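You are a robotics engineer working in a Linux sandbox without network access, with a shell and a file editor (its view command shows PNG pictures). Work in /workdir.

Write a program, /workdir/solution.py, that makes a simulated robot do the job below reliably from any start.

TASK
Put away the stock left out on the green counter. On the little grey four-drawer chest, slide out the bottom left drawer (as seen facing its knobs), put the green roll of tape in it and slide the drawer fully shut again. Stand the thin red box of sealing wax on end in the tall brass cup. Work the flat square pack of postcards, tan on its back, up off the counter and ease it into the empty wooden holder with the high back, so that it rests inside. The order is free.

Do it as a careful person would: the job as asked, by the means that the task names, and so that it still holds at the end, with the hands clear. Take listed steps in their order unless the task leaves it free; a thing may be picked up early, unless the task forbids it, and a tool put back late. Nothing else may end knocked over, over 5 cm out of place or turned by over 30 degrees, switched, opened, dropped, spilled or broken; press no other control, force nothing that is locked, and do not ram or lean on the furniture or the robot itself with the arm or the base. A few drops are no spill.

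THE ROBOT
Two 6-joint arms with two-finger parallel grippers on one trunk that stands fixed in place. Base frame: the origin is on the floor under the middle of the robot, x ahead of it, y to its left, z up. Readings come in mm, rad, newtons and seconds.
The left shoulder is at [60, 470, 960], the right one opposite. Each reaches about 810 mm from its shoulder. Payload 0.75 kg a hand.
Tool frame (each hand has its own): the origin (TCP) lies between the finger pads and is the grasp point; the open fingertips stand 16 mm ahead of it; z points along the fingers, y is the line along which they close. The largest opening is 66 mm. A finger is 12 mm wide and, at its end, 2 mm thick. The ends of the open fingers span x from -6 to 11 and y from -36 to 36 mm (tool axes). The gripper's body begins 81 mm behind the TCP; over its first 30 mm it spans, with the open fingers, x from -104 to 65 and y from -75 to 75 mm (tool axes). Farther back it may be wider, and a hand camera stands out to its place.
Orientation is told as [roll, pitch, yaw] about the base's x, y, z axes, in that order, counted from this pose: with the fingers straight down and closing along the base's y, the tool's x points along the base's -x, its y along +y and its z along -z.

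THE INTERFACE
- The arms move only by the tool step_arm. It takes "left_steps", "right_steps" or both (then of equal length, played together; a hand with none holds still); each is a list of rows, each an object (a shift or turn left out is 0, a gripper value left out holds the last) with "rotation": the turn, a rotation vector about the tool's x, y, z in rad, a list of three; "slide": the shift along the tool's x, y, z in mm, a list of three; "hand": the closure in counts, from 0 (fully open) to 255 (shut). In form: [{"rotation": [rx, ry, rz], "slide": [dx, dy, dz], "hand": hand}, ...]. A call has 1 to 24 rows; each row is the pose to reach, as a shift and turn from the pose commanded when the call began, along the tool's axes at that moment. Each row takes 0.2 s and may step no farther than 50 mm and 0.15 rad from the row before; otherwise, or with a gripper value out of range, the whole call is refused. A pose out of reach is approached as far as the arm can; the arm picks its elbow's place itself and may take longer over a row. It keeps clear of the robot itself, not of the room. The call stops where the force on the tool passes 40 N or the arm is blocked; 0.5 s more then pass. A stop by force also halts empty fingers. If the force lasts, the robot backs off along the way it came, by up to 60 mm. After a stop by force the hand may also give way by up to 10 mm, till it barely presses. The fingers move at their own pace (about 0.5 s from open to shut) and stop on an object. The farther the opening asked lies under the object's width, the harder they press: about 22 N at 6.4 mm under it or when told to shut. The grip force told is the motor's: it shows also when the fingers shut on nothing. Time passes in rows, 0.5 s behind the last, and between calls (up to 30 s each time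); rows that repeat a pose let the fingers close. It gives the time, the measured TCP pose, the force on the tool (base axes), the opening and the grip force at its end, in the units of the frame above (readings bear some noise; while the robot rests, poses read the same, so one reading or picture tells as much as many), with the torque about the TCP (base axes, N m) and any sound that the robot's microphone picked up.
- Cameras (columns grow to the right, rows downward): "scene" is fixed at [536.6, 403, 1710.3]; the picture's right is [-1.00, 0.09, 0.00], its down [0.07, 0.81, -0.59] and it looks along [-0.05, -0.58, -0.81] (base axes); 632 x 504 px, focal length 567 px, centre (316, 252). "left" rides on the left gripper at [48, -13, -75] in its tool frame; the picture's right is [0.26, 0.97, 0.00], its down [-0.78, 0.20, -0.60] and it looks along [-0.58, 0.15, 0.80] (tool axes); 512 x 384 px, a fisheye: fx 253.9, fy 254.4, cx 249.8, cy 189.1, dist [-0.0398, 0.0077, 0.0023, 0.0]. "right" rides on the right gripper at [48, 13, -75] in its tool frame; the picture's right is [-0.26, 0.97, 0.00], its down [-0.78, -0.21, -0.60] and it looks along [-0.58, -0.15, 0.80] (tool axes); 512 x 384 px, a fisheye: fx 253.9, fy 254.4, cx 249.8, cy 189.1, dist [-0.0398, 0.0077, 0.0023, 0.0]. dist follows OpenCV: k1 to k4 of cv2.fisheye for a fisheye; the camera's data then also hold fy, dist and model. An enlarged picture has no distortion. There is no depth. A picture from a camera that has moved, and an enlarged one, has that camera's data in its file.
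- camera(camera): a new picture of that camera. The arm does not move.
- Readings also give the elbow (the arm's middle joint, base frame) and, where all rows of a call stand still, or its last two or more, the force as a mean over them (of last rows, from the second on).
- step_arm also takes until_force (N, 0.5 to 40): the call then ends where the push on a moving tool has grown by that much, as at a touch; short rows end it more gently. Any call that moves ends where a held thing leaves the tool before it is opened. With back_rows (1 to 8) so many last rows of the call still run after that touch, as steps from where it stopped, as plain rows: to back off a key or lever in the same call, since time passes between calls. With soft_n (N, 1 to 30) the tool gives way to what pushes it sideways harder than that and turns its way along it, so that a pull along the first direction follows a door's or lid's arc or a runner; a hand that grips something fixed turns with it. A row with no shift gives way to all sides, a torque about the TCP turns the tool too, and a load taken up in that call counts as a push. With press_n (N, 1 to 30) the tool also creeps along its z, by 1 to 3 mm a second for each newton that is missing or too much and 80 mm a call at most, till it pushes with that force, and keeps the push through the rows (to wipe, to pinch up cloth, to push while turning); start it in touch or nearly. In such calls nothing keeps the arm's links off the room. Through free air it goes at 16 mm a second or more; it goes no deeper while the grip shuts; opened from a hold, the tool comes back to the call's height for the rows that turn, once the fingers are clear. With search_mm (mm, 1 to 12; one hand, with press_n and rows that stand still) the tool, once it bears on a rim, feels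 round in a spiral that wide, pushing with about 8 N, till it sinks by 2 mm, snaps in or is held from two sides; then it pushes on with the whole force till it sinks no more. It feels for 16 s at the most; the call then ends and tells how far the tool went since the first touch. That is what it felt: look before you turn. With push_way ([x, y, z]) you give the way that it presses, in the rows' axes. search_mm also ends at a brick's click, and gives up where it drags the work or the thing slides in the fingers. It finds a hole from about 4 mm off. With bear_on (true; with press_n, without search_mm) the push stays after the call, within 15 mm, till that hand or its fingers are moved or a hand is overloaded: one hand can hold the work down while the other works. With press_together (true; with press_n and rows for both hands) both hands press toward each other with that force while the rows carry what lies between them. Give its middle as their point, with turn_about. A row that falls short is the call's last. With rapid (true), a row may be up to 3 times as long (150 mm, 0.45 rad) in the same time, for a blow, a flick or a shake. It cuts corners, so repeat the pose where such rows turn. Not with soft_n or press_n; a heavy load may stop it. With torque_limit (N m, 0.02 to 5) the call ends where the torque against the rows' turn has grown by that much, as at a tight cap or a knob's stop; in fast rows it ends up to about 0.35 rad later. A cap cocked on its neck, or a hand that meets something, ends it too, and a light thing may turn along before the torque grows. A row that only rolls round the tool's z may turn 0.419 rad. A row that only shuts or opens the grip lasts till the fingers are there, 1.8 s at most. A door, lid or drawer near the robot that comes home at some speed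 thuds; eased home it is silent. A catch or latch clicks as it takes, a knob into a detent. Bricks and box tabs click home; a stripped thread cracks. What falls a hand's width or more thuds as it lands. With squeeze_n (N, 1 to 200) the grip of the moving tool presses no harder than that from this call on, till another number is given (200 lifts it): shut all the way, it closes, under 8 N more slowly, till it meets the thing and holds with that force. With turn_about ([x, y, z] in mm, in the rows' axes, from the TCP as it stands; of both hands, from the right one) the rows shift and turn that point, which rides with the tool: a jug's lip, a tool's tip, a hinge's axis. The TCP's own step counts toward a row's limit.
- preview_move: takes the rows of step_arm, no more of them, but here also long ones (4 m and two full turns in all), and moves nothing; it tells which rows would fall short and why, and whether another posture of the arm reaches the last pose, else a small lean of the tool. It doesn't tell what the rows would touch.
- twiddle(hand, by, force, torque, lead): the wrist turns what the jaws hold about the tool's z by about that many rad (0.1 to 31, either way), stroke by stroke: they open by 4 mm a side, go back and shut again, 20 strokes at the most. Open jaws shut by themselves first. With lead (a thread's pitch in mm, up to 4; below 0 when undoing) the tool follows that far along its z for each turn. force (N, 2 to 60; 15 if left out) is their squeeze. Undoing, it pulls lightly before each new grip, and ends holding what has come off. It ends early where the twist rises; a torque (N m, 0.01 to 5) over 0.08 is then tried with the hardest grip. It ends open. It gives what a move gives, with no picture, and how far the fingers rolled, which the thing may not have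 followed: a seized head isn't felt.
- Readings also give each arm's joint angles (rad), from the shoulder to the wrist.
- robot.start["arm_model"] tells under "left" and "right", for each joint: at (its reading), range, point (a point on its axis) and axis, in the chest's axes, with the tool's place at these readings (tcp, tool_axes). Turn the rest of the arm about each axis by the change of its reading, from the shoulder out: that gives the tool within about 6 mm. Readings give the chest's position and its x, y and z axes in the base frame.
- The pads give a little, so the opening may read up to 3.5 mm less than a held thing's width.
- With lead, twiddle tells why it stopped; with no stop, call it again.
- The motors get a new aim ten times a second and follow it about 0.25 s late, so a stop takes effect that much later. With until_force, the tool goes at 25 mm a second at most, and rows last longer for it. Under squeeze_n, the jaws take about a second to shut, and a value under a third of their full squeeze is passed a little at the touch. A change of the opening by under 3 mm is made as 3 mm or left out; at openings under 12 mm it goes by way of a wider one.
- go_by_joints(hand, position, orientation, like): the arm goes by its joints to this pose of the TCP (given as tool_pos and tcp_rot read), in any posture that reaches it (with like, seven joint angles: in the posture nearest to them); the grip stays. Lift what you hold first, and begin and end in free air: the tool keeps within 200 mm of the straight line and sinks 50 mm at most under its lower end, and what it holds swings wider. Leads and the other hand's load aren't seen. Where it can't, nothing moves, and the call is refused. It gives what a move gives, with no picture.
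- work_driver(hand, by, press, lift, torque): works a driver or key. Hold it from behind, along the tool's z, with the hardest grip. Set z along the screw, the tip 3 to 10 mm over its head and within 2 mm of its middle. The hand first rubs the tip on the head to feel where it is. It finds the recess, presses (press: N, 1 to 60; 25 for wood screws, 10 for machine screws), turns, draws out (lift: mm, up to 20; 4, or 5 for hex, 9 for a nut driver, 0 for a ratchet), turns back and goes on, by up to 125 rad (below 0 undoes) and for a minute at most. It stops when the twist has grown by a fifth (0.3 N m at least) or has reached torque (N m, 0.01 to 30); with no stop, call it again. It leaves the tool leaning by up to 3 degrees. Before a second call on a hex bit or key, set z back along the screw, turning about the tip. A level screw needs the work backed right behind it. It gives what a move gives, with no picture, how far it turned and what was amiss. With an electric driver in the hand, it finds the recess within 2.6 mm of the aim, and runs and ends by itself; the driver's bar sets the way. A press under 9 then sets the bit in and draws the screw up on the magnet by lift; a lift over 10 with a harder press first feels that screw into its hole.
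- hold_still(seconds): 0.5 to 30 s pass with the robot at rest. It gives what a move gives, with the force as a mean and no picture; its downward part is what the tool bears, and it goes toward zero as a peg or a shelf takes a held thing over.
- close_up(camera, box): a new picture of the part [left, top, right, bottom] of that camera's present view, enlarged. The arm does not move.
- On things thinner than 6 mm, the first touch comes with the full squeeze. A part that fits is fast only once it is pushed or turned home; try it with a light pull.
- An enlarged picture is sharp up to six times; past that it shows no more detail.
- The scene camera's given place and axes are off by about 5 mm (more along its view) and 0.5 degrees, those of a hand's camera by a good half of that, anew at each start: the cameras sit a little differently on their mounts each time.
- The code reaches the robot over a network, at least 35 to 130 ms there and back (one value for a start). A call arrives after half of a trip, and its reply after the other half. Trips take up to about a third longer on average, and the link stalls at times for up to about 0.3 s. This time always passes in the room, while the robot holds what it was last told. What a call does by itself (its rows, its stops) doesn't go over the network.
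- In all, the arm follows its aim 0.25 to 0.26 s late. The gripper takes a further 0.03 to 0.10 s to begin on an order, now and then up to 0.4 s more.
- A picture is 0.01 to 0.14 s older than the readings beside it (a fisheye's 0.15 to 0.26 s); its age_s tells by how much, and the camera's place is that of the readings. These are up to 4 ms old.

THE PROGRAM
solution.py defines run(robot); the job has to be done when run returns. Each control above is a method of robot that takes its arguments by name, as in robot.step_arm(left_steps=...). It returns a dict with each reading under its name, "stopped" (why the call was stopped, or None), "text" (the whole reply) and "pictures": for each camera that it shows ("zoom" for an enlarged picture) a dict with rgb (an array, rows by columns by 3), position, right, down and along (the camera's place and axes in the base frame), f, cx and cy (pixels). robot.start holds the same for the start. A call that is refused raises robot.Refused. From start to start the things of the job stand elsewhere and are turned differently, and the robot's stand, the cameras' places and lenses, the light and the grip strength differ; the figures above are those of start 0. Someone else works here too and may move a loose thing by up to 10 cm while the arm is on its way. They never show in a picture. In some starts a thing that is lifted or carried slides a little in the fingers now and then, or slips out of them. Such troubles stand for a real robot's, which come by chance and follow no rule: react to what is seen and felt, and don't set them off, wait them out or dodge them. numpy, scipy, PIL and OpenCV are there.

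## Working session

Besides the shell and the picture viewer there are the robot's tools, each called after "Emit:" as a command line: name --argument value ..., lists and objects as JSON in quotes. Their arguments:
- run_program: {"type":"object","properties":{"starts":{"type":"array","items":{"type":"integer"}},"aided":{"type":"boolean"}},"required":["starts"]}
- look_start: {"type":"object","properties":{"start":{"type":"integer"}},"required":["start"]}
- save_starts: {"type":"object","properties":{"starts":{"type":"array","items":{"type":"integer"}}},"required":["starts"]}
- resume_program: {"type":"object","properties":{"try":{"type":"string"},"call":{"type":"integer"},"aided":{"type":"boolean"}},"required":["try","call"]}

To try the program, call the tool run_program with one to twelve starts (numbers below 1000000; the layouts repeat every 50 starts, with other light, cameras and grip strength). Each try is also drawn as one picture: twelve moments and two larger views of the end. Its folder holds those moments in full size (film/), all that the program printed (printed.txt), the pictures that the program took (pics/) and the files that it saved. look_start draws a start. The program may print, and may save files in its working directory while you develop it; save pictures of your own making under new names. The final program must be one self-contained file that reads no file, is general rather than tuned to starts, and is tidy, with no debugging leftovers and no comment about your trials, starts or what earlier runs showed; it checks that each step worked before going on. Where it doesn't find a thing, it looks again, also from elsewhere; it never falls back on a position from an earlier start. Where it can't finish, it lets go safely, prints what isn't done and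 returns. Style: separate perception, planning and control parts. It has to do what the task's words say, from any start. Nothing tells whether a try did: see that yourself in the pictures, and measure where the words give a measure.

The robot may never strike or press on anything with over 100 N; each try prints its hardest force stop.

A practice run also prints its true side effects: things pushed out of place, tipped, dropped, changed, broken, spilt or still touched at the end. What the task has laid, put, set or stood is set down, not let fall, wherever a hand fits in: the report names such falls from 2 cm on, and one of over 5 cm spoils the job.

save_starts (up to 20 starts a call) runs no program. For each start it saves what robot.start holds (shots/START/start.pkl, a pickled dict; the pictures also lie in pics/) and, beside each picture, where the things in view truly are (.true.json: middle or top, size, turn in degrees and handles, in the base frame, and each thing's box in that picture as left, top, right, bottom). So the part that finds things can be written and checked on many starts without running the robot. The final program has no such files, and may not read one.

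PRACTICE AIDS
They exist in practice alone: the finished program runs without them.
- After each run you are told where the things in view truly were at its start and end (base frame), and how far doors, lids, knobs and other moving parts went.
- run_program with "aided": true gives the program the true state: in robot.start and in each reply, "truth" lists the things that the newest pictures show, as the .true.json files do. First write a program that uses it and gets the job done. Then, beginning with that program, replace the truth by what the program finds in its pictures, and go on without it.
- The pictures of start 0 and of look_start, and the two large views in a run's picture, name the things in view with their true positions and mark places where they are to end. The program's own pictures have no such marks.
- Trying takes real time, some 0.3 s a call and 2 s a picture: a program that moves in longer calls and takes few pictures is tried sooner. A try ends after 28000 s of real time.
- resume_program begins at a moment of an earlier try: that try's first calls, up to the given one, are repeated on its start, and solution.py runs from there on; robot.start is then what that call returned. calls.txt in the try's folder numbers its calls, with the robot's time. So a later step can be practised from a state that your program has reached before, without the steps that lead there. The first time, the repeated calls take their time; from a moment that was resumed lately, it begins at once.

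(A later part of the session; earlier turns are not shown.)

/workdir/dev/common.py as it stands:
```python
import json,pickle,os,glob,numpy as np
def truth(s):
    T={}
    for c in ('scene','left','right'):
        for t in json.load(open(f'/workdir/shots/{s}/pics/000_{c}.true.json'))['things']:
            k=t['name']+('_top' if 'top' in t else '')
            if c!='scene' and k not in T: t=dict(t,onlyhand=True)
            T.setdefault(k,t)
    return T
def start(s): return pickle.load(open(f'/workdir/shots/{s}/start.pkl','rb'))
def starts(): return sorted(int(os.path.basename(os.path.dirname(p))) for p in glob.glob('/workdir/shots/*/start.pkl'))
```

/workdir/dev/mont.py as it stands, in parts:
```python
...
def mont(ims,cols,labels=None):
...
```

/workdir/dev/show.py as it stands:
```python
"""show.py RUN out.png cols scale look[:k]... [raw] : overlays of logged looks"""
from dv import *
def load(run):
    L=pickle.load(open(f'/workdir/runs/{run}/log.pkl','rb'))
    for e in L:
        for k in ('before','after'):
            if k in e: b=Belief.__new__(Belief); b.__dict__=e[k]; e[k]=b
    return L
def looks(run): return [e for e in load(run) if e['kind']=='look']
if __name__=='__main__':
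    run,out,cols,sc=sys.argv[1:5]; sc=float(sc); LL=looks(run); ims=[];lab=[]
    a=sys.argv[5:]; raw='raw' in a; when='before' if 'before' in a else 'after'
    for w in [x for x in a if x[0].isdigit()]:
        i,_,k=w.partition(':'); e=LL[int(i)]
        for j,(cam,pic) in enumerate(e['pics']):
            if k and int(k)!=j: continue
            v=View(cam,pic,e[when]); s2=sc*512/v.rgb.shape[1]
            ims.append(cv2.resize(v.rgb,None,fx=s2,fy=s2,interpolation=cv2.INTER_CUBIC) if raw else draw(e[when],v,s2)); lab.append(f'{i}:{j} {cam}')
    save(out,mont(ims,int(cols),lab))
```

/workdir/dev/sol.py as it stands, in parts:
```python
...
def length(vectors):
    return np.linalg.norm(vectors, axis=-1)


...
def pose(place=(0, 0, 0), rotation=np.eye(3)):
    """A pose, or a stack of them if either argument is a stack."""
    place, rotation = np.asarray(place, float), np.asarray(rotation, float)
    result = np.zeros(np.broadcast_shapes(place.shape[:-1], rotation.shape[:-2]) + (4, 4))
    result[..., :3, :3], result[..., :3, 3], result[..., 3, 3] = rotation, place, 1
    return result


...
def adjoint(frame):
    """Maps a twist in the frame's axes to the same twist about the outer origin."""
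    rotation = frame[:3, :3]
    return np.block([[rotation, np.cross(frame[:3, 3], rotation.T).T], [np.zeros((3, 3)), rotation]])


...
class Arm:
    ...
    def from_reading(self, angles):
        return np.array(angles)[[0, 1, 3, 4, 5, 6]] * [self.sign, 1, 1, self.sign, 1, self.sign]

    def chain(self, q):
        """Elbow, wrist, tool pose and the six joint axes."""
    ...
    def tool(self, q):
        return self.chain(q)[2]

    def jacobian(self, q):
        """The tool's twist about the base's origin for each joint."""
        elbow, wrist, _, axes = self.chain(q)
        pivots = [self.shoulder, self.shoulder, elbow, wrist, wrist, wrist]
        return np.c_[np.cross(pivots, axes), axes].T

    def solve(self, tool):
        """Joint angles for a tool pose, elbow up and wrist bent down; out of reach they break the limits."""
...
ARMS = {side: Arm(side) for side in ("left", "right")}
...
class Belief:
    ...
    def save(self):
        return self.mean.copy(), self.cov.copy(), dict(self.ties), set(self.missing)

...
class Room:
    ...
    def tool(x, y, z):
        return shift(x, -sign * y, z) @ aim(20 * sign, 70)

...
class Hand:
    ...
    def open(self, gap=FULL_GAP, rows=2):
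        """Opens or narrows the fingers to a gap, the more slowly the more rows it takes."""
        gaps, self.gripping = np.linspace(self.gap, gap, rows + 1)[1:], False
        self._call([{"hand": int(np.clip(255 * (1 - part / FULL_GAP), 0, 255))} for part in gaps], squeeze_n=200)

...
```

```bash
cd /workdir/dev; grep -n "look\|SETBACK\|==" ../runs/016_start43/out.txt | cut -c1-210 | sed -n 1,90p; ls ../runs/016_start43/pics | wc -l
```

```text
1:look 0 call 0 take_in ['scene'] 1.8s {'chest': 0.3, 'holder': 0.0, 'cup': 0.33, 'pack': 0.41, 'wax': 0.29, 'tape': 0.29}  ch[9,9,0] pa[8,9,1] wa[6,10,0] cu[9,10,0] ta[8,9,0]
2:look 1 call 0 track ['left', 'right'] 1.5s {'tape'}  ch[6,6,0] pa[4,7,1] wa[4,9,0] cu[6,8,0] ta[4,7,1]
3:look 2 call 0 take_in ['scene', 'left', 'right'] 21.4s {'chest': 0.67, 'holder': 0.15, 'cup': 0.44, 'pack': 1.54, 'wax': 0.54, 'tape': 0.61}  ch[7,3,0] ho[5,3,0] pa[5,4,1] wa[5,5,0] cu[7,4,0] ta[5,4,1]
4:== stow_wax (call 2)
5:== find wax (call 2)
10:look 3 call 10 take_in ['scene', 'scene', 'left', 'right'] 3.8s {'holder': 0.22, 'wax': 0.53}  ch[5,1,0] ho[4,2,0] pa[3,3,1] wa[5,4,0] cu[6,2,0] ta[4,2,1]
11:== look_closely wax  (call 10)
12:PLAN look closely: 138 ['left', 0, 62, 230] 0.7s
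14:look 4 call 13 take_in ['left', 'scene'] 0.8s {'wax': 0.35}  ch[6,0,0] ho[4,1,0] pa[4,3,1] wa[5,3,0] cu[7,2,0] ta[5,2,1]
15:== find cup (call 13)
18:look 5 call 19 take_in ['scene', 'scene', 'left', 'right'] 5.3s {'holder': 0.28, 'cup': 0.69}  ch[5,0,0] ho[4,1,0] pa[3,2,1] wa[5,3,0] cu[6,1,0] ta[4,2,1]
19:== look_closely cup  (call 19)
20:PLAN look closely: 135 ['left', 0, 62, 230] 0.7s
22:look 6 call 22 take_in ['left', 'scene'] 1.1s {'holder': -0.0, 'cup': 0.29}  ch[5,0,0] ho[4,2,0] pa[3,3,1] wa[5,3,0] cu[6,1,0] ta[4,2,1]
23:== with_room wax  (call 22)
27:== pick wax left (call 24)
28:== reach wax left (call 24)
30:look 7 call 28 take_in ['left', 'scene'] 1.2s {}  ch[5,-1,0] ho[4,1,0] pa[4,2,1] wa[5,2,0] cu[7,0,0] ta[5,1,1]
32:look 8 call 30 take_in ['left'] 0.3s {}  ch[5,-1,0] ho[5,0,0] pa[4,1,1] wa[5,2,0] cu[7,0,0] ta[5,1,1]
34:look 9 call 32 take_in ['left'] 0.3s {}  ch[5,-1,0] ho[5,0,0] pa[4,1,1] wa[5,2,0] cu[7,0,0] ta[5,1,1]
37:== shut 200 (call 34)
40:look 10 call 38 take_in ['left', 'scene'] 0.7s {}  ch[5,-1,0] ho[4,0,0] pa[4,1,1] wa[5,1,-1] cu[6,0,0] ta[5,1,1]
41:look 11 call 38 locate ['left', 'scene'] 0.1s ('wax', 10, 0.62, '[-21.7  -0.2  38.    1. ]')  ch[5,-1,0] ho[4,0,0] pa[4,1,1] wa[5,1,-1] cu[6,0,0] ta[4,1,1]
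42:== lower left cup  (call 38)
45:look 12 call 41 take_in ['left', 'scene'] 2.4s {'holder': -0.12, 'cup': -0.0} {'holder'} ch[5,-1,0] pa[4,1,1] wa[4,-2,1] cu[6,0,0] ta[5,1,1]
46:look 13 call 41 locate ['left', 'scene'] 2.1s ('wax', 10, 0.23, '[-21.6  -0.2  37.7   1. ]') {'holder'} ch[5,-1,0] pa[4,1,1] wa[4,-2,1] cu[6,0,0] ta[5,1,1]
49:look 14 call 44 take_in ['left', 'scene'] 1.5s {'holder': -0.16} {'holder'} ch[6,-1,0] pa[4,1,1] wa[4,-1,2] cu[7,0,0] ta[5,1,1]
50:look 15 call 44 locate ['left', 'scene'] 1.0s ('wax', 10, 0.23, '[-21.7  -0.3  37.6   1. ]') {'holder'} ch[6,-1,0] pa[4,1,1] wa[4,-1,2] cu[7,0,0] ta[5,1,1]
53:look 16 call 48 take_in ['left', 'scene'] 1.1s {'holder': -0.11} {'holder'} ch[6,-1,0] pa[4,1,1] wa[5,1,1] cu[7,0,0] ta[5,1,1]
54:look 17 call 48 locate ['left', 'scene'] 1.0s ('wax', 10, 0.24, '[-21.9  -0.4  37.4   1. ]') {'holder'} ch[6,-1,0] pa[4,1,1] wa[5,1,1] cu[7,0,0] ta[5,1,1]
59:look 18 call 54 take_in ['left', 'scene'] 1.1s {'holder': -0.09} {'holder'} ch[6,-1,0] pa[4,2,1] wa[5,0,1] cu[7,0,0] ta[5,1,1]
60:look 19 call 54 locate ['left', 'scene'] 0.9s ('wax', 10, 0.22, '[-21.7  -0.5  37.9   1. ]') {'holder'} ch[6,-1,0] pa[4,2,1] wa[5,0,1] cu[7,0,0] ta[5,1,1]
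62:look 20 call 57 take_in ['left', 'scene'] 1.3s {'holder': -0.07} {'holder'} ch[6,-1,0] pa[5,2,1] wa[6,1,2] cu[7,0,0] ta[5,1,1]
63:look 21 call 57 locate ['left', 'scene'] 0.9s ('wax', 10, 0.25, '[-21.7  -0.6  37.9   1. ]') {'holder'} ch[6,-1,0] pa[5,2,1] wa[6,1,2] cu[7,0,0] ta[5,1,1]
65:== let_go left 23.2 (call 58)
66:== confirm left wax (call 59)
68:look 22 call 62 take_in ['left', 'scene'] 2.6s {'holder': -0.11, 'wax': 0.26} {'holder'} ch[6,-1,0] pa[5,2,1] wa[6,-1,4] cu[7,0,0] ta[5,1,1]
69:== stow_tape (call 62)
70:== find tape (call 62)
73:look 23 call 69 take_in ['scene', 'scene', 'left', 'right'] 5.5s {'holder': 0.55, 'tape': 0.38}  ch[6,-1,0] ho[5,1,0] pa[5,2,1] wa[7,0,3] cu[7,0,0] ta[6,1,1]
74:== look_closely tape  (call 69)
75:PLAN look closely: 136 ['left', 0, 62, 230] 0.3s
77:look 24 call 72 take_in ['left', 'scene'] 0.9s {'pack': -0.01, 'tape': 0.11}  ch[6,-1,0] ho[5,1,0] pa[5,2,1] wa[6,0,3] cu[8,0,0] ta[6,1,1]
78:== look_closely tape  (call 72)
79:PLAN look closely: 132 ['right', -27, 55, 231] 0.3s
83:look 25 call 77 take_in ['right', 'scene'] 1.2s {'tape': 0.0} {'tape'} ch[6,-2,0] ho[4,0,0] pa[4,1,1] wa[6,0,3] cu[7,-1,0]
84:== look_closely tape  (call 77)
85:PLAN look closely: 136 ['right', 0, 62, 230] 0.6s
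87:look 26 call 80 take_in ['right', 'scene'] 0.7s {'tape': 0.0} {'tape'} ch[6,-2,0] ho[3,-1,0] pa[4,1,1] wa[6,-1,2] cu[7,-1,0]
88:== look_closely tape  (call 80)
89:PLAN look closely: 135 ['left', 0, 62, 230] 0.4s
93:look 27 call 85 take_in ['left', 'scene'] 0.9s {'pack': 0.13, 'tape': 0.07} {'tape'} ch[6,-2,0] ho[3,-1,0] pa[4,1,1] wa[6,-1,2] cu[7,-1,0]
94:== look_closely tape  (call 85)
95:PLAN look closely: 137 ['left', 0, 62, 242] 0.3s
97:look 28 call 88 take_in ['left', 'scene'] 2.0s {'tape': 0.27}  ch[5,-2,0] ho[3,-1,0] pa[3,1,1] wa[6,0,2] cu[7,-1,0] ta[4,1,1]
98:== look_closely tape  (call 88)
99:PLAN look closely: 136 ['left', 0, 62, 230] 0.4s
101:look 29 call 91 take_in ['left', 'scene'] 2.2s {'pack': -0.01, 'tape': 0.14}  ch[5,-2,0] ho[3,0,0] pa[3,1,0] wa[6,0,2] cu[7,0,0] ta[4,1,1]
102:== look_closely tape  (call 91)
103:PLAN look closely: 126 ['right', -40, 52, 230] 0.4s
107:look 30 call 96 take_in ['right', 'scene'] 0.7s {'tape': 0.0} {'tape'} ch[5,-1,0] ho[3,0,0] pa[3,2,1] wa[6,0,2] cu[7,0,0]
108:== look_closely tape  (call 96)
109:PLAN look closely: 133 ['right', 0, 62, 230] 0.7s
111:look 31 call 99 take_in ['right', 'scene'] 0.7s {'tape': 0.0} {'tape'} ch[6,-1,0] ho[3,0,0] pa[4,2,1] wa[6,1,2] cu[7,0,0]
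112:== look_closely tape  (call 99)
113:PLAN look closely: 132 ['left', 0, 62, 230] 0.4s
117:look 32 call 104 take_in ['left', 'scene'] 1.2s {'tape': 0.22}  ch[6,-1,0] ho[3,0,0] pa[4,2,1] wa[6,1,2] cu[7,0,0] ta[5,1,1]
118:== look_closely tape  (call 104)
119:PLAN look closely: 136 ['left', 0, 62, 230] 0.3s
121:look 33 call 107 take_in ['left', 'scene'] 0.9s {'pack': -0.0, 'tape': 0.07}  ch[6,-1,0] ho[3,0,0] pa[4,2,1] wa[6,1,2] cu[7,0,0] ta[5,1,1]
122:== look_closely tape  (call 107)
123:PLAN look closely: 134 ['left', 0, 62, 230] 0.3s
125:look 34 call 110 take_in ['left', 'scene'] 1.3s {'chest': -0.0, 'tape': 0.0} {'tape'} ch[6,-1,0] ho[3,0,0] pa[4,2,1] wa[6,1,2] cu[7,1,0]
126:SETBACK the tape is not to be seen
127:== recover (call 110)
129:== shut_drawer (call 111)
130:== slide_drawer 0 (call 111)
131:== find chest (call 111)
134:look 35 call 117 take_in ['scene', 'scene', 'left', 'right'] 4.4s {'chest': 0.92, 'holder': 0.71, 'tape': 0.38}  ch[5,-1,0] ho[3,0,0] pa[3,2,0] wa[6,1,2] cu[7,0,0] ta[5,1,1]
135:== stow_pack (call 117)
136:== find pack (call 117)
137:look 36 call 121 take_in ['scene', 'scene', 'left', 'right'] 5.7s {'holder': 0.87, 'pack': 1.62}  ch[5,-2,0] ho[3,0,0] pa[3,2,0] wa[6,1,2] cu[7,0,0] ta[5,0,1]
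138:== find holder (call 121)
139:look 37 call 125 take_in ['scene', 'scene', 'left', 'right'] 4.9s {'holder': 0.9}  ch[5,-2,0] ho[3,0,0] pa[3,1,0] wa[6,1,2] cu[7,0,0] ta[5,0,1]
140:== with_room pack  (call 125)
142:== peel_pack right   (call 125)
143:== reach pack right  (call 125)
145:look 38 call 130 take_in ['right', 'scene'] 0.8s {}  ch[5,-2,0] ho[2,-1,0] pa[3,1,1] wa[6,0,2] cu[7,-1,0] ta[5,0,1]
147:look 39 call 132 take_in ['right'] 0.2s {}  ch[5,-2,0] ho[2,-1,0] pa[3,1,1] wa[6,0,2] cu[7,-1,0] ta[5,0,1]
149:look 40 call 134 take_in ['right'] 0.2s {}  ch[5,-2,0] ho[2,-1,0] pa[3,1,1] wa[6,0,2] cu[7,-1,0] ta[5,0,1]
226
```

```bash
cd /workdir/dev; ls ../runs/016_start43/pics | grep png | tr '\n' ' ' | cut -c1-1500; cat mont.py | head -30; cat dv.py
```

```text
000_left.png 000_right.png 000_scene.png 010_scene.png 011_zoom.png 012_left.png 013_right.png 015_left.png 016_zoom.png 020_scene.png 021_zoom.png 022_left.png 023_right.png 026_left.png 027_zoom.png 034_left.png 035_zoom.png 038_left.png 041_left.png 047_left.png 048_zoom.png 051_left.png 052_zoom.png 054_left.png 055_zoom.png 059_left.png 060_zoom.png 066_left.png 067_zoom.png 070_left.png 071_zoom.png 076_left.png 077_zoom.png 082_scene.png 083_zoom.png 084_left.png 085_right.png 088_left.png 089_zoom.png 093_right.png 095_zoom.png 097_right.png 098_zoom.png 103_left.png 104_zoom.png 107_left.png 108_zoom.png 110_left.png 111_zoom.png 116_right.png 117_zoom.png 120_right.png 121_zoom.png 126_left.png 127_zoom.png 129_left.png 130_zoom.png 133_left.png 134_zoom.png 138_scene.png 139_zoom.png 140_left.png 141_right.png 142_scene.png 143_zoom.png 144_left.png 145_right.png 146_scene.png 147_zoom.png 148_left.png 149_right.png 154_right.png 155_zoom.png 157_right.png 159_right.png 168_right.png 169_zoom.png 173_right.png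 174_zoom.png 176_right.png 177_zoom.png 179_right.png 180_zoom.png 186_right.png 187_zoom.png 191_scene.png 192_zoom.png 193_left.png 194_right.png 196_left.png 197_zoom.png 199_left.png 200_zoom.png 205_right.png 206_zoom.png 208_right.png 209_zoom.png 213_left.png 214_zoom.png 217_left.png 218_zoom.png 220_left.png 221_zoom.png 225_right.png 226_zoom.png 228_right.png 230_zoom.png 234_left.png 235_zoom.png 238_left.png 239_zoom.png 241_left.png 242_zoom.png
from common import *
import cv2,sys
def mont(ims,cols,labels=None):
    h=max(i.shape[0] for i in ims); w=max(i.shape[1] for i in ims)
    rows=(len(ims)+cols-1)//cols
    M=np.zeros((rows*h,cols*w,3),np.uint8)
    for k,i in enumerate(ims):
        if i.ndim==2: i=np.dstack([i]*3)
        i=np.ascontiguousarray(i).copy()
        if labels: cv2.putText(i,str(labels[k]),(4,16),0,0.55,(255,255,0),2)
        M[k//cols*h:k//cols*h+i.shape[0],k%cols*w:k%cols*w+i.shape[1]]=i
    return M
def save(p,rgb): cv2.imwrite(p,np.ascontiguousarray(rgb[...,::-1]))
if __name__=='__main__':
    cam=sys.argv[1]; ss=[int(a) for a in sys.argv[3:]]
    save(sys.argv[2],mont([start(s)['pictures'][cam]['rgb'] for s in ss],3,ss))
"""offline helpers"""
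import sys,time,pickle; sys.path.insert(0,'/workdir/dev')
from sol import *
from common import truth,start,starts
from mont import mont,save
np.set_printoptions(precision=2,suppress=True,linewidth=170)
NAMES={'chest':('small drawer chest',90,0),'holder':('postcard box',0,0),'pack':('postcard pack',90,3.5),'wax':('sealing wax box',0,23),'cup':('brass cup',0,0),'tape':('washi tape roll',0,7.5)}
def true_poses(tr):
    P={}
    for k,(n,a,z) in NAMES.items():
        t=tr.get(n) or tr.get(n+'_top')
        if t: c=t.get('centre',t.get('top')); P[k]=shift(c[0],c[1],860+z)@spin(2,t['yaw']+a)
    if 'chest' not in P and 'pack' in P: P['chest']=shift(*(P['pack'][:3,3]+[288,139,-3.5]).round(-1))
    c=P['chest'][:3,3]; P['counter']=shift(c[0]-320,c[1]-560,860); return P
def draw(belief,view,sc=1,names=None):
    im=cv2.resize(view.rgb,None,fx=sc,fy=sc,interpolation=cv2.INTER_CUBIC)
    names=names or belief.things()+([view.camera] if view.camera in ARMS else [])
    for p in sightings(belief,view,names):
        for u in (view.project(p.points)+.5)*sc-.5: cv2.circle(im,tuple(np.round(u).astype(int).tolist()),1,(255,255,0) if p.name in belief.missing else (255,0,255),-1)
    for c in cv2.findContours(view.blind.astype(np.uint8),cv2.RETR_LIST,cv2.CHAIN_APPROX_SIMPLE)[0]: cv2.polylines(im,[((c+.5)*sc).astype(np.int32)],True,(0,160,255),1)
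    return im
def boxes(im,view,shape,where,sc=1,col=(255,255,0)):
    for lo,hi in shape.boxes:
        for a,b in Shape().block(lo,hi).lines:
            u=view.project(carry(where,np.linspace(a,b,12)))
            if np.abs(u).max()<3000: cv2.polylines(im,[np.round((u+.5)*sc-.5).astype(np.int32)],False,col,1)
    a=np.linspace(0,6.283,40)
    for m,ri,r,z0,z1 in shape.tubes:
        for z in (z0,z1):
            u=view.project(carry(where,np.c_[m[0]+r*np.cos(a),m[1]+r*np.sin(a),z+0*a]))
            if np.abs(u).max()<3000: cv2.polylines(im,[np.round((u+.5)*sc-.5).astype(np.int32)],False,col,1)
    return im
```

```bash
cd /workdir/dev; cat > /tmp/m.py <<'E'
from dv import *
import sys
run=sys.argv[1]; names=sys.argv[3:]
ims=[cv2.imread(f'/workdir/runs/{run}/pics/{n}.png')[...,::-1] for n in names]
ims=[cv2.resize(i,(512,int(512*i.shape[0]/i.shape[1]))) for i in ims]
save('/tmp/o.png',mont(ims,int(sys.argv[2]),names))
E
./py /tmp/m.py 016_start43 3 082_scene 083_zoom 084_left 088_left 089_zoom 110_left
```

```text
(no output)
```

View /tmp/o.png

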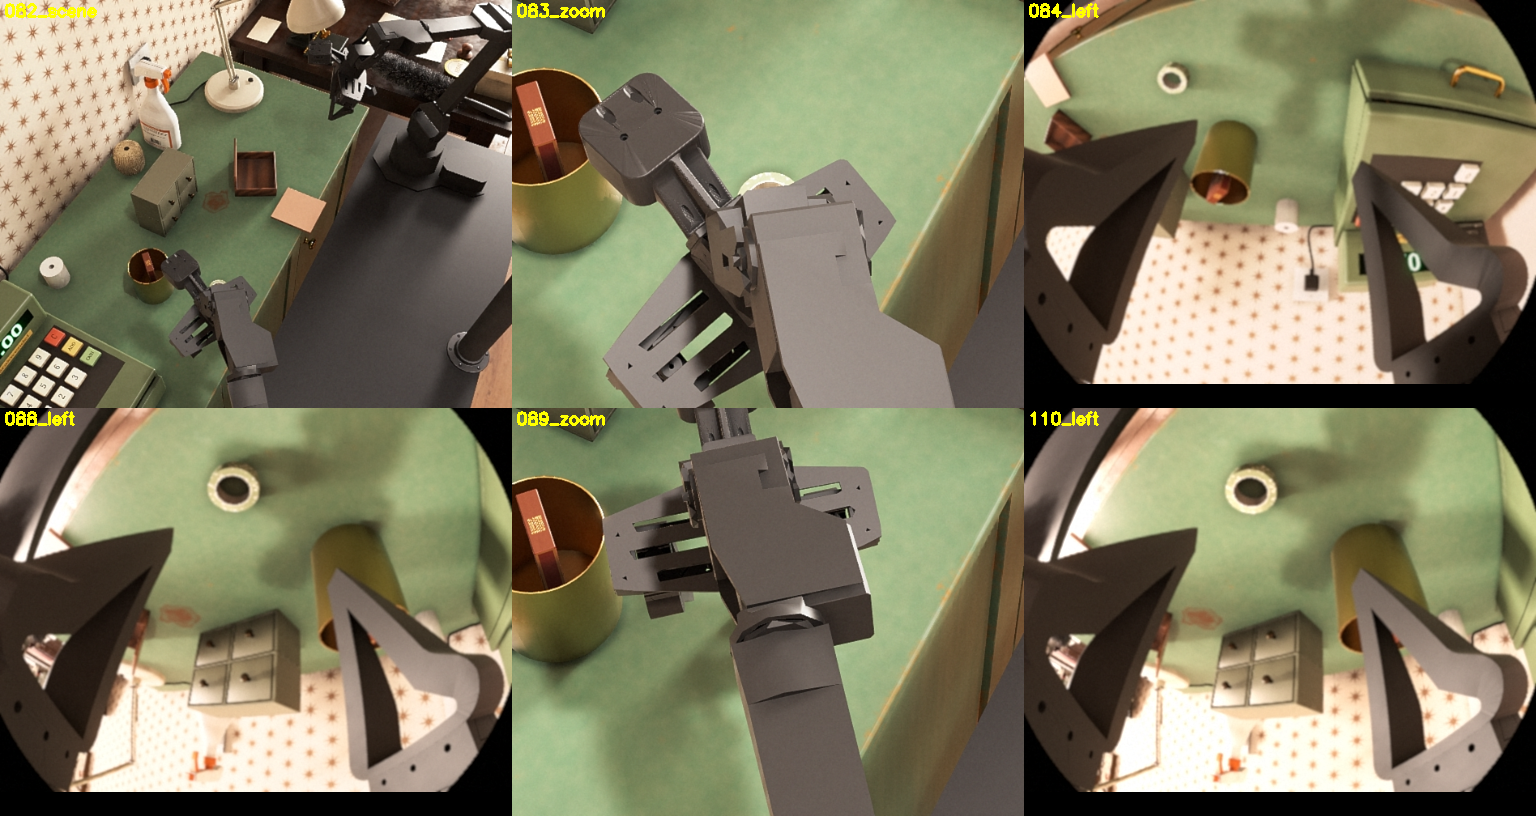

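```bash
cd /workdir/dev; sed -n 1,128p parts/p3*.py; cat ed.py; cat main.py
```

```text
# ======================================================================================================
# Perception: what is believed about the arms, the cameras and the things
# ======================================================================================================

PLAY = np.array([3, 2, 3, 7, 6.5, 8]) / 1000
JOINT_DOUBT = np.array([20, 12, 15, 45, 35, 45]) / 1000
FLEX_DOUBT = np.array([1.5] * 3 + [0.005] * 3)
ON_COUNTER = np.array([10, 10, 0.2, 0.002, 0.002, 0.15])
LET_GO = np.array([4, 4, 1.5, 0.05, 0.05, 0.08])


class Belief:
    """A Kalman filter over joint offsets, backlash, camera mounts and the poses of the things.

    Each frame hangs on a parent (None is the base) by an anchor pose, which a twist in the state corrects.
    The tools hang on their arms. Joint readings are only the motors' angles, so they need correcting too.
    """

    def __init__(self, start):
        self.blocks, self.mean, self.cov = {}, np.zeros(0), np.zeros((0, 0))
        self.ties, self.motors, self.slack, self.gap = {}, {}, {}, {}
        self.missing = set()
        scene = start["pictures"]["scene"]
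        axes = Rotation.from_matrix(np.c_[scene["right"], scene["down"], scene["along"]]).as_matrix()
        self._add("scene camera", [5, 5, 9, 0.008, 0.008, 0.008])
        self.ties["scene camera"] = None, pose(scene["position"], axes)
        for side, arm in ARMS.items():
            self._add(side, FLEX_DOUBT)
            self._add(side + " joints", JOINT_DOUBT)
            self._add(side + " play", [0.35])
            self._add(side + " camera", [2, 2, 3.5, 0.005, 0.005, 0.005])
            self.ties[side + " camera"] = side, arm.camera
            self.motors[side], self.slack[side] = arm.from_reading(start[side + "_joint angles"]), np.zeros(6)
            self.gap[side] = start[side + "_opening"]
        for name in SHAPES:
            self._add(name, np.zeros(6))

    def _add(self, name, doubt):
        self.blocks[name] = slice(len(self.mean), len(self.mean) + len(doubt))
        self.mean = np.r_[self.mean, np.zeros(len(doubt))]
        self.cov = np.diag(np.r_[np.diag(self.cov), np.square(doubt)])

    def __getitem__(self, name):
        return self.frame(name)[0]

    def things(self):
        return [name for name in SHAPES if name in self.ties]

    def knows(self, name):
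        return name in self.ties and name not in self.missing

    def places(self):
        return {name: self[name] for name in self.things() if name not in self.missing}

    def parent(self, name):
        return self.ties[name][0] if name in self.ties else None

    def held(self, side):
        return next((name for name in self.things() if self.parent(name) == side), None)

    def within_parent(self, name):
        return self.ties[name][1] @ from_twist(self.state(name))

    def state(self, name):
        return self.mean[self.blocks[name]]

    def save(self):
        return self.mean.copy(), self.cov.copy(), dict(self.ties), set(self.missing)

    def restore(self, saved):
        self.mean, self.cov, self.ties, self.missing = (part.copy() for part in saved)

    def play(self, side):
        return PLAY * np.clip(1.3 + self.state(side + " play"), 0.3, 2.5)

    def links(self, side):
        """The true joint angles."""
        return self.motors[side] + self.state(side + " joints") - self.play(side) * self.slack[side]

    def frame(self, name):
        """A frame's pose and how its twist about the base's origin changes with the state."""
        motion = np.zeros((6, len(self.mean)))
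        if name in ARMS:
            where, jacobian = ARMS[name].tool(self.links(name)), ARMS[name].jacobian(self.links(name))
            motion[:, self.blocks[name + " joints"]] = jacobian
            motion[:, self.blocks[name + " play"]] = -jacobian @ (PLAY * self.slack[name])[:, None]
        else:
            parent, where = self.ties[name]
            if parent:
                above, motion = self.frame(parent)
                where = above @ where
        where = where @ from_twist(self.state(name))
        motion[:, self.blocks[name]] += adjoint(where)
        return where, motion

    def put(self, name, where, doubt=ON_COUNTER, parent=None):
        """Starts afresh on a thing; its pose and the doubt about it are in the parent's axes."""
        block = self.blocks[name]
        self.ties[name] = parent, where
        self.missing.discard(name)
        self.mean[block] = self.cov[block] = self.cov[:, block] = 0
        self.loosen(name, doubt)

    def loosen(self, name, doubt):
        into_own = adjoint(pose(rotation=self.ties[name][1][:3, :3].T))
        self.cov[self.blocks[name], self.blocks[name]] += into_own @ np.diag(np.square(doubt)) @ into_own.T

    def moved(self, side, motors):
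        """Takes in new motor angles: gears change flank, and what was learnt about the flex fades."""
        change = motors - self.motors[side]
        self.slack[side] = np.clip(self.slack[side] + change / self.play(side), -1, 1)
        self.motors[side] = motors
        block, kept = self.blocks[side], np.exp(-length(change) / 1.5)
        self.mean[block] *= kept
        self.cov[block] *= kept
        self.cov[:, block] *= kept
        self.cov[block, block] += np.diag((1 - kept ** 2) * FLEX_DOUBT ** 2)

    def balls(self, side):
        """Centres and radii of the balls that cover an arm and its hand."""
        hand = ARMS[side].hand_balls(self.gap[side])
        centres, radii = ARMS[side].link_balls(self.links(side))
        return np.r_[centres, carry(self[side], hand[:, :3])], np.r_[radii, hand[:, 3]]


# ======================================================================================================
# Perception: pictures
# ======================================================================================================
def sub(p,*pairs):
    p='/workdir/dev/'+p; s=open(p).read()
    for a,b in zip(pairs[::2],pairs[1::2]):
        assert s.count(a)==1,(p,a,s.count(a))
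        s=s.replace(a,b)
    open(p,'w').write(s)
def cut(p,a,b,new):
    """replace from marker a up to (not including) marker b"""
    p='/workdir/dev/'+p; s=open(p).read(); assert s.count(a)==1,(a,s.count(a))
    i=s.index(a); j=s.index(b,i) if b else len(s)
    open(p,'w').write(s[:i]+new+s[j:])
run = _harness(run)
```

```bash
cd /workdir/dev; ./py /tmp/m.py 016_start43 3 051_left 052_zoom 070_left 000_scene 000_right 000_left
```

```text
(no output)
```

View /tmp/o.png

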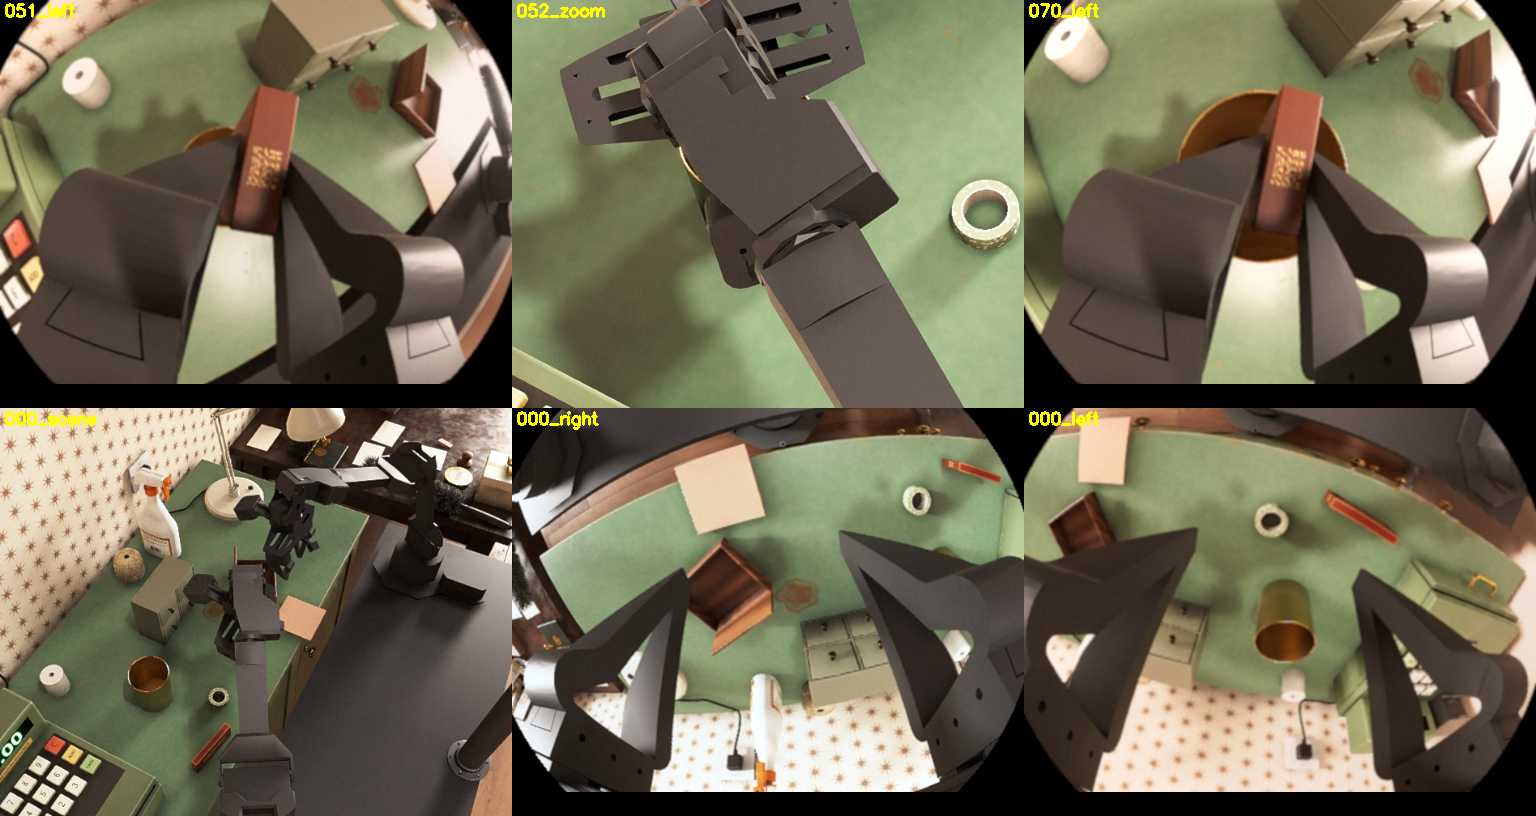

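```bash
cd /workdir/dev; cat pl.py; grep -n "SETBACK\|  !\|PLAN\|==" ../runs/016_start11/out.txt | cut -c1-170 | sed -n 1,110p
```

```text
"""pl.py wax|pack|tape|drag starts... : offline plans on true layouts"""
from dv import *
import sol
REP=[]
_bp=sol.best_plan
def bp(what,merit,bounds,*ch,**kw):
    t0=time.time()
    try: v=_bp(what,merit,bounds,*ch,**kw)
    except Setback: REP.append(f'FAIL({what})'); raise
    m=merit(*v[:len(ch)],*np.array(v[len(ch):])[:,None])[0]
    REP.append(f"{what.split()[0]}:{m:.0f} {[x if isinstance(x,str) else round(float(x)) for x in v if not isinstance(x,np.ndarray)]}".replace(', ',',').replace("'",'')); return v
sol.best_plan=bp
def rest(b,side): n=len(REP); b.motors[side]=ARMS[side].solve(plan_rest(b,side)); del REP[n:]
def world(s):
    b=Belief(start(s))
    for k,P in true_poses(truth(s)).items(): b.put(k,P)
    if not b.knows('cup'): b.put('cup',pickle.load(open(f'/workdir/dev/cache/{s}.pkl','rb'))['cup'])
    b.put('drawer',DRAWER_SHUT,[.3]*6,'chest')
    for side in ARMS: rest(b,side)
    REP.clear(); return b
def take(b,name,g,grip=None):
    grip=g.grip if grip is None else grip
    b.motors[g.side]=ARMS[g.side].solve(raised(b[name]@g.grip,40)); b.gap[g.side]=g.width; b.put(name,inverse(grip),[1]*6,g.side)
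def relay(b,name,g):
    take(b,name,g); T=plan_put_down(b,g.side); b.put(name,T@inverse(g.grip)); rest(b,g.side)
def wax(b):
    try: g=plan_wax_grasp(b,GOOD_MERIT)
    except NoRoom:
        try: relay(b,'wax',plan_wax_lift(b))
        except NoRoom: pass
        g=plan_wax_grasp(b)
    take(b,'wax',g); plan_wax_setting(b,g.side)
def pack(b):
    for k in ('wax','tape'): del b.ties[k]
    try: g,l,h=plan_pack_grasp(b,GOOD_MERIT)
    except NoRoom:
        try: side,T=plan_pack_drag(b); b.put('pack',T[-1]@inverse(T[0])@b['pack'])
        except NoRoom: pass
        g,l,h=plan_pack_grasp(b)
    take(b,'pack',g,h); plan_pack_setting(b,g.side)
def tape(b):
    b.put('wax',b['cup']@shift(z=58)@spin(0,90)); plan_knob_grasp(b,50); b.put('drawer',drawer_at(50),[.3]*6,'chest')
    try: g=plan_tape_grasp(b,GOOD_MERIT)
    except NoRoom:
        try: relay(b,'tape',plan_tape_grasp(b,any_arm=True))
        except NoRoom: pass
        g=plan_tape_grasp(b)
    take(b,'tape',g); T,g2=plan_handover(b,'left')
    b.motors['left']=ARMS['left'].solve(T); take(b,'tape',g2); rest(b,'left'); plan_posting(b,'right')
if __name__=='__main__':
  f=globals()[sys.argv[1]]
  for s in [int(a) for a in sys.argv[2:]]:
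    if s==46: continue
    try: b=world(s); f(b)
    except Setback: pass
    except KeyError as e: REP.append(f'no {e}')
    print(s,*REP,flush=True)
4:== stow_wax (call 2)
5:== find wax (call 2)
6:PLAN rest the arm: 160 [260, 290, 1100] 0.1s
8:PLAN rest the arm: 160 [260, 290, 1100] 0.1s
11:== find cup (call 10)
13:== with_room wax  (call 14)
14:SETBACK there is no room to stand the wax in the cup
15:== make_handy wax (call 14)
16:PLAN lift the wax: 116 ['left', 0, 82, 54, 26] 1.5s
17:== pick wax left (call 14)
18:== reach wax left (call 14)
26:== shut 200 (call 23)
31:== put_down left (call 27)
32:PLAN put the wax down: 96 [100, 70, -52, -19] 4.0s
38:== let_go left 25.2 (call 32)
40:== find wax (call 34)
41:PLAN rest the arm: 160 [260, 290, 1100] 0.1s
44:PLAN stand the wax in the cup: 103 ['left', 0, 55, 15, 26, -8, 0, 1, 7, 10] 1.5s
45:== pick wax left (call 40)
46:== reach wax left (call 40)
54:== shut 200 (call 49)
59:== lower left cup  (call 53)
60:PLAN stand the wax in the cup: 105 [-9, 0, 0, 6, 13] 0.4s
64:PLAN stand the wax in the cup: 108 [-9, 0, 0, 6, 12] 0.7s
79:== let_go left 23.2 (call 71)
80:== confirm left wax (call 72)
81:  ! 73 step_arm stopped in row 3 (left hand): the force on the tool passed its limit at 40 N (the readings are from after the stop); the commanded pose is now the meas
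82:SETBACK the left arm was stopped: stopped in row 3 (left hand): the force on the tool passed its limit at 40 N (the readings are from after the stop); the commanded po
84:== recover (call 74)
86:== stow_wax (call 75)
87:== find wax (call 75)
88:PLAN rest the arm: 160 [260, 290, 1100] 0.0s
91:== look_closely wax  (call 82)
92:PLAN look closely: 119 ['left', 0, 40, 230] 0.4s
95:== stow_tape (call 85)
96:== find tape (call 85)
97:PLAN rest the arm: 160 [260, 290, 1100] 0.0s
100:== slide_drawer 50.0 (call 91)
101:== find chest (call 91)
103:== with_room tape  (call 95)
104:PLAN take the knob: 116 ['right', 0, 33] 0.6s
105:== reach drawer right (call 95)
114:== shut 10 (call 105)
117:== leave_knob right right (call 107)
121:== with_room tape  (call 111)
122:PLAN rest the arm: 160 [260, 290, 1100] 0.1s
124:PLAN take the tape: 111 ['left', 0, 55] 1.2s
125:== pick tape left (call 113)
126:== reach tape left (call 113)
135:== shut 200 (call 123)
140:== hand_over left (call 127)
141:PLAN hand the tape over: 129 [-90, 0, 132, -22, 56, 82, 25, 12] 4.4s
145:== reach tape right (call 130)
156:== shut 200 (call 143)
159:PLAN rest the arm: 160 [260, 290, 1100] 0.1s
163:== lower right drawer  (call 150)
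164:PLAN put the tape into the drawer: 13 [135, 27, -4, 34, 59, -4, -11, 55] 20.2s
168:PLAN put the tape into the drawer: 13 [-45, 26, -4, 21, 64, 19, -19, 69] 13.7s
172:  ! 157 step_arm stopped in row 4 (right hand): the force on the tool passed its limit at 40 N (the readings are from after the stop); the commanded pose is now the m
173:SETBACK the right arm was stopped: stopped in row 4 (right hand): the force on the tool passed its limit at 40 N (the readings are from after the stop); the commanded
175:== recover (call 158)
177:== stow_tape (call 159)
178:== slide_drawer 50.0 (call 159)
179:== lower right drawer  (call 159)
180:PLAN put the tape into the drawer: 11 [135, 29, -7, 37, 58, -5, -1, 59] 17.6s
184:PLAN put the tape into the drawer: 13 [-45, 26, -4, 23, 64, 21, -26, 68] 17.2s
188:  ! 166 step_arm stopped in row 4 (right hand): the force on the tool passed its limit at 40 N (the readings are from after the stop); the commanded pose is now the m
189:SETBACK the right arm was stopped: stopped in row 4 (right hand): the force on the tool passed its limit at 40 N (the readings are from after the stop); the commanded
191:== recover (call 167)
193:== put_down right (call 168)
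194:PLAN put the tape down: 70 [96, 67, 17, 25] 2.0s
202:== let_go right 26.2 (call 176)
204:== stow_tape (call 178)
205:== find tape (call 178)
206:PLAN rest the arm: 160 [260, 290, 1100] 0.0s
209:== slide_drawer 50.0 (call 185)
210:== with_room tape  (call 185)
211:PLAN take the tape: 111 ['left', 0, 55] 0.6s
212:== pick tape left (call 185)
213:== reach tape left (call 185)
224:== shut 200 (call 197)
229:== hand_over left (call 201)
230:PLAN hand the tape over: 129 [90, -1, 135, -7, 55, 103, 26, -3] 4.9s
234:== reach tape right (call 204)
242:== shut 200 (call 213)
245:PLAN rest the arm: 160 [260, 290, 1100] 0.0s
249:== lower right drawer  (call 220)
250:PLAN put the tape into the drawer: 13 [-45, 29, -4, 28, 58, 2, -13, 54] 9.3s
254:PLAN put the tape into the drawer: 13 [135, 25, -6, 34, 61, -7, -5, 52] 10.2s
262:== let_go right 20.2 (call 232)
263:== confirm right tape (call 233)
266:== shut_drawer (call 236)
267:== slide_drawer 0 (call 236)
268:== with_room tape  (call 236)
269:PLAN rest the arm: 160 [260, 290, 1100] 0.0s
271:PLAN take the knob: 116 ['right', 0, 33] 0.6s
272:== reach drawer right (call 238)
280:== shut 10 (call 247)
283:== leave_knob right right (call 249)
287:== stow_pack (call 253)
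288:== find pack (call 253)
289:PLAN rest the arm: 160 [260, 290, 1100] 0.0s
292:== find holder (call 259)
294:== with_room pack  (call 263)
295:PLAN take the pack: 106 ['right', -90, 90, 1, 30, 6, 10] 3.1s
296:== peel_pack right   (call 263)
297:== reach pack right  (call 263)
305:== shut 6 (call 272)
308:== shut (call 274)
313:== lower right holder  (call 278)
```

```bash
cd /workdir/dev; cat > /tmp/f.py <<'E'
from dv import *
from show import load
import glob,os
R=[]
for p in sorted(glob.glob('/workdir/runs/01[0-5]_start*/log.pkl')):
    try: L=pickle.load(open(p,'rb'))
    except Exception as e: continue
    for e in L:
        if e['kind']=='call' and 'left_joint angles' in e['r'] and 'left_ft_force' in e['r']:
            for s in ARMS:
                if s+'_steps' in e['kw']:
                    q=ARMS[s].from_reading(e['r'][s+'_joint angles']); R.append((q[2],length(np.array(e['r'][s+'_ft_force'])),q[1]))
R=np.array(R)
for a in np.arange(0.3,1.6,0.1):
    m=(R[:,0]>=a)&(R[:,0]<a+.1)
    if m.any(): print(round(a,1),m.sum(),np.percentile(R[m,1],[50,90,100]))
for q3 in np.arange(.45,1.05,.05):
    q=np.array([0,0.9,q3,0,1.0,0]); A=ARMS['right']; J=A.jacobian(q); T=A.tool(q)
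    J=adjoint(pose(-T[:3,3]))@J; J[:3]/=1000
    F=np.linalg.solve(J@J.T+.02**2*np.eye(6),J)[:3]@(np.array([0,2.44,-1.76,0,.1,0]))
    print(round(q3,2),round(length(F),1),round(length(A.chain(q)[1]-A.shoulder)))
E
./py /tmp/f.py; sed -n 60,84p ../runs/016_start11/out.txt | cut -c1-200;  sed -n 163,175p ../runs/016_start11/out.txt | cut -c1-200
```

```text
0.3 1 [18.17 18.17 18.17]
0.4 4 [29.07 30.43 30.52]
0.5 17 [31.57 36.2  38.88]
0.6 33 [30.38 35.15 38.35]
0.7 42 [26.85 31.09 33.74]
0.8 45 [25.95 30.71 32.87]
0.9 57 [24.83 29.61 32.02]
1.0 118 [19.61 26.67 30.31]
1.1 125 [18.35 25.56 27.8 ]
1.2 111 [18.38 24.49 27.56]
1.3 100 [14.59 22.21 25.09]
1.4 77 [13.14 21.17 22.75]
1.5 47 [ 9.92 19.67 20.94]
0.45 55.6 601
0.5 51.1 599
0.55 46.7 597
0.6 42.8 594
0.65 39.3 590
0.7 36.3 587
0.75 33.7 583
0.8 31.4 579
0.85 29.4 574
0.9 27.7 569
0.95 26.1 564
1.0 24.8 558
1.05 23.5 552
PLAN stand the wax in the cup: 105 [-9, 0, 0, 6, 13] 0.4s
  l 55 rows 20 to [ 678.9  103.4 1087.7] err [-1.4  0.7 -3.5] F [-27.  11.  -6.] gap 13.2 
look 18 call 57 take_in ['left', 'scene'] 0.6s {}  ch[6,-1,1] ho[5,-1,0] pa[3,0,1] wa[5,-1,-1] cu[7,-1,0] ta[4,1,1]
look 19 call 57 locate ['left', 'scene'] 2.5s ('wax', 10, 0.32, '[-32.2   0.   35.2   1. ]')  ch[5,-1,1] ho[5,-1,0] pa[3,0,1] wa[5,-1,-1] cu[7,-1,0] ta[4,1,1]
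PLAN stand the wax in the cup: 108 [-9, 0, 0, 6, 12] 0.7s
  l 58 rows 1 to [ 678.4  103.2 1089.5] err [-0.3  0.5 -5.1] F [-3.  3. -5.] gap 13.2 
look 20 call 60 take_in ['left', 'scene'] 2.4s {'holder': -0.11} {'holder'} ch[5,-1,1] pa[3,0,1] wa[6,1,-1] cu[7,0,0] ta[4,1,1]
look 21 call 60 locate ['left', 'scene'] 1.5s ('wax', 10, 0.32, '[-32.    0.2  34.6   1. ]') {'holder'} ch[5,-1,1] pa[3,0,1] wa[6,0,-1] cu[6,0,0] ta[4,1,1]
  l 61 rows 7 to [ 682.8  101.2 1060.6] err [-1.2 -0.  -0.5] F [-18.   7.  -1.] gap 13.2 
look 22 call 63 take_in ['left', 'scene'] 0.7s {'holder': -0.0} {'holder'} ch[5,-1,1] pa[3,0,1] wa[6,0,-1] cu[6,0,0] ta[4,1,1]
look 23 call 63 locate ['left', 'scene'] 1.9s ('wax', 10, 0.33, '[-31.8  -0.1  34.3   1. ]') {'holder'} ch[5,-1,1] pa[3,0,1] wa[7,0,-1] cu[6,0,0] ta[4,1,1]
  l 64 rows 8 to [ 686.9   98.4 1031.4] err [ 0.8  0.  -2. ] F [-30.  14.  -6.] gap 13.2 
  l 65 rows 1 to [ 687.6   98.1 1031. ] err [0.7 0.3 0.9] F [15. -7.  3.] gap 13.2 
look 24 call 67 take_in ['left', 'scene'] 0.5s {'holder': 0.05} {'holder'} ch[5,-1,1] pa[3,0,1] wa[6,0,0] cu[6,0,0] ta[4,1,1]
look 25 call 67 locate ['left', 'scene'] 0.9s ('wax', 10, 0.33, '[-31.6  -0.2  34.3   1. ]') {'holder'} ch[5,-1,1] pa[3,0,1] wa[6,0,0] cu[6,0,0] ta[4,1,1]
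  l 68 rows 8 to [ 691.5   95.3 1001.9] err [-0.1  0.4 -1.2] F [-33.  15.  -6.] gap 13.2 
look 26 call 70 take_in ['left', 'scene'] 0.8s {'holder': 0.02} {'holder'} ch[5,-1,1] pa[3,0,1] wa[6,0,1] cu[6,0,0] ta[4,1,1]
look 27 call 70 locate ['left', 'scene'] 2.0s ('wax', 10, 0.32, '[-31.5  -0.2  34.1   1. ]') {'holder'} ch[5,-1,1] pa[3,0,1] wa[6,0,1] cu[6,0,0] ta[4,1,1]
  l 71 rows 8 to [696.3  92.6 971.5] err [-0.2 -0.2  0.3] F [-33.  15.  -4.] gap 13.2 touch
== let_go left 23.2 (call 71)
== confirm left wax (call 72)
  ! 73 step_arm stopped in row 3 (left hand): the force on the tool passed its limit at 40 N (the readings are from after the stop); the commanded pose is now the measured one []
SETBACK the left arm was stopped: stopped in row 3 (left hand): the force on the tool passed its limit at 40 N (the readings are from after the stop); the commanded pose is now the measured one
  l 74 rows 9 to [ 676.7  113.8 1012.5] err [ 18.2 -15.8 -34.9] F [ 8. -4. -1.] gap 23.1 touch
== recover (call 74)
== lower right drawer  (call 150)
PLAN put the tape into the drawer: 13 [135, 27, -4, 34, 59, -4, -11, 55] 20.2s
  r 151 rows 14 to [513.2 -45.2 976.3] err [ 0.4 -2.8 -1.3] F [-19. -19.  -6.] gap 14.5 
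look 49 call 153 take_in ['right', 'scene'] 0.5s {}  ch[3,-3,1] ho[2,-3,0] pa[1,-1,0] wa[4,-2,1] cu[5,-3,0] ta[1,-1,3]
look 50 call 153 locate ['right', 'scene'] 1.2s ('tape', 10, 0.34, '[ 3.   0.6 23.4  1. ]')  ch[3,-3,1] ho[2,-3,0] pa[1,-1,0] wa[4,-2,1] cu[5,-3,0] ta[2,0,4]
PLAN put the tape into the drawer: 13 [-45, 26, -4, 21, 64, 19, -19, 69] 13.7s
  r 154 rows 12 to [524.9 -36.8 981.7] err [ 1.5 -3.6 -0.7] F [-24. -25.  -8.] gap 14.5 
look 51 call 156 take_in ['right', 'scene'] 0.5s {}  ch[3,-3,1] ho[1,-3,0] pa[1,-1,0] wa[4,-2,1] cu[5,-4,0] ta[-1,-2,3]
look 52 call 156 locate ['right', 'scene'] 1.4s ('tape', 10, 0.24, '[ 3.   0.4 23.2  1. ]')  ch[3,-3,1] ho[1,-3,0] pa[1,-1,0] wa[4,-2,1] cu[5,-4,0] ta[-1,-3,3]
  ! 157 step_arm stopped in row 4 (right hand): the force on the tool passed its limit at 40 N (the readings are from after the stop); the commanded pose is now the measured one []
SETBACK the right arm was stopped: stopped in row 4 (right hand): the force on the tool passed its limit at 40 N (the readings are from after the stop); the commanded pose is now the measured one
  r 158 rows 4 to [528.5 -40.9 965.8] err [-1.7 -2.1  8. ] F [11. 12.  5.] gap 14.5 
== recover (call 158)
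```

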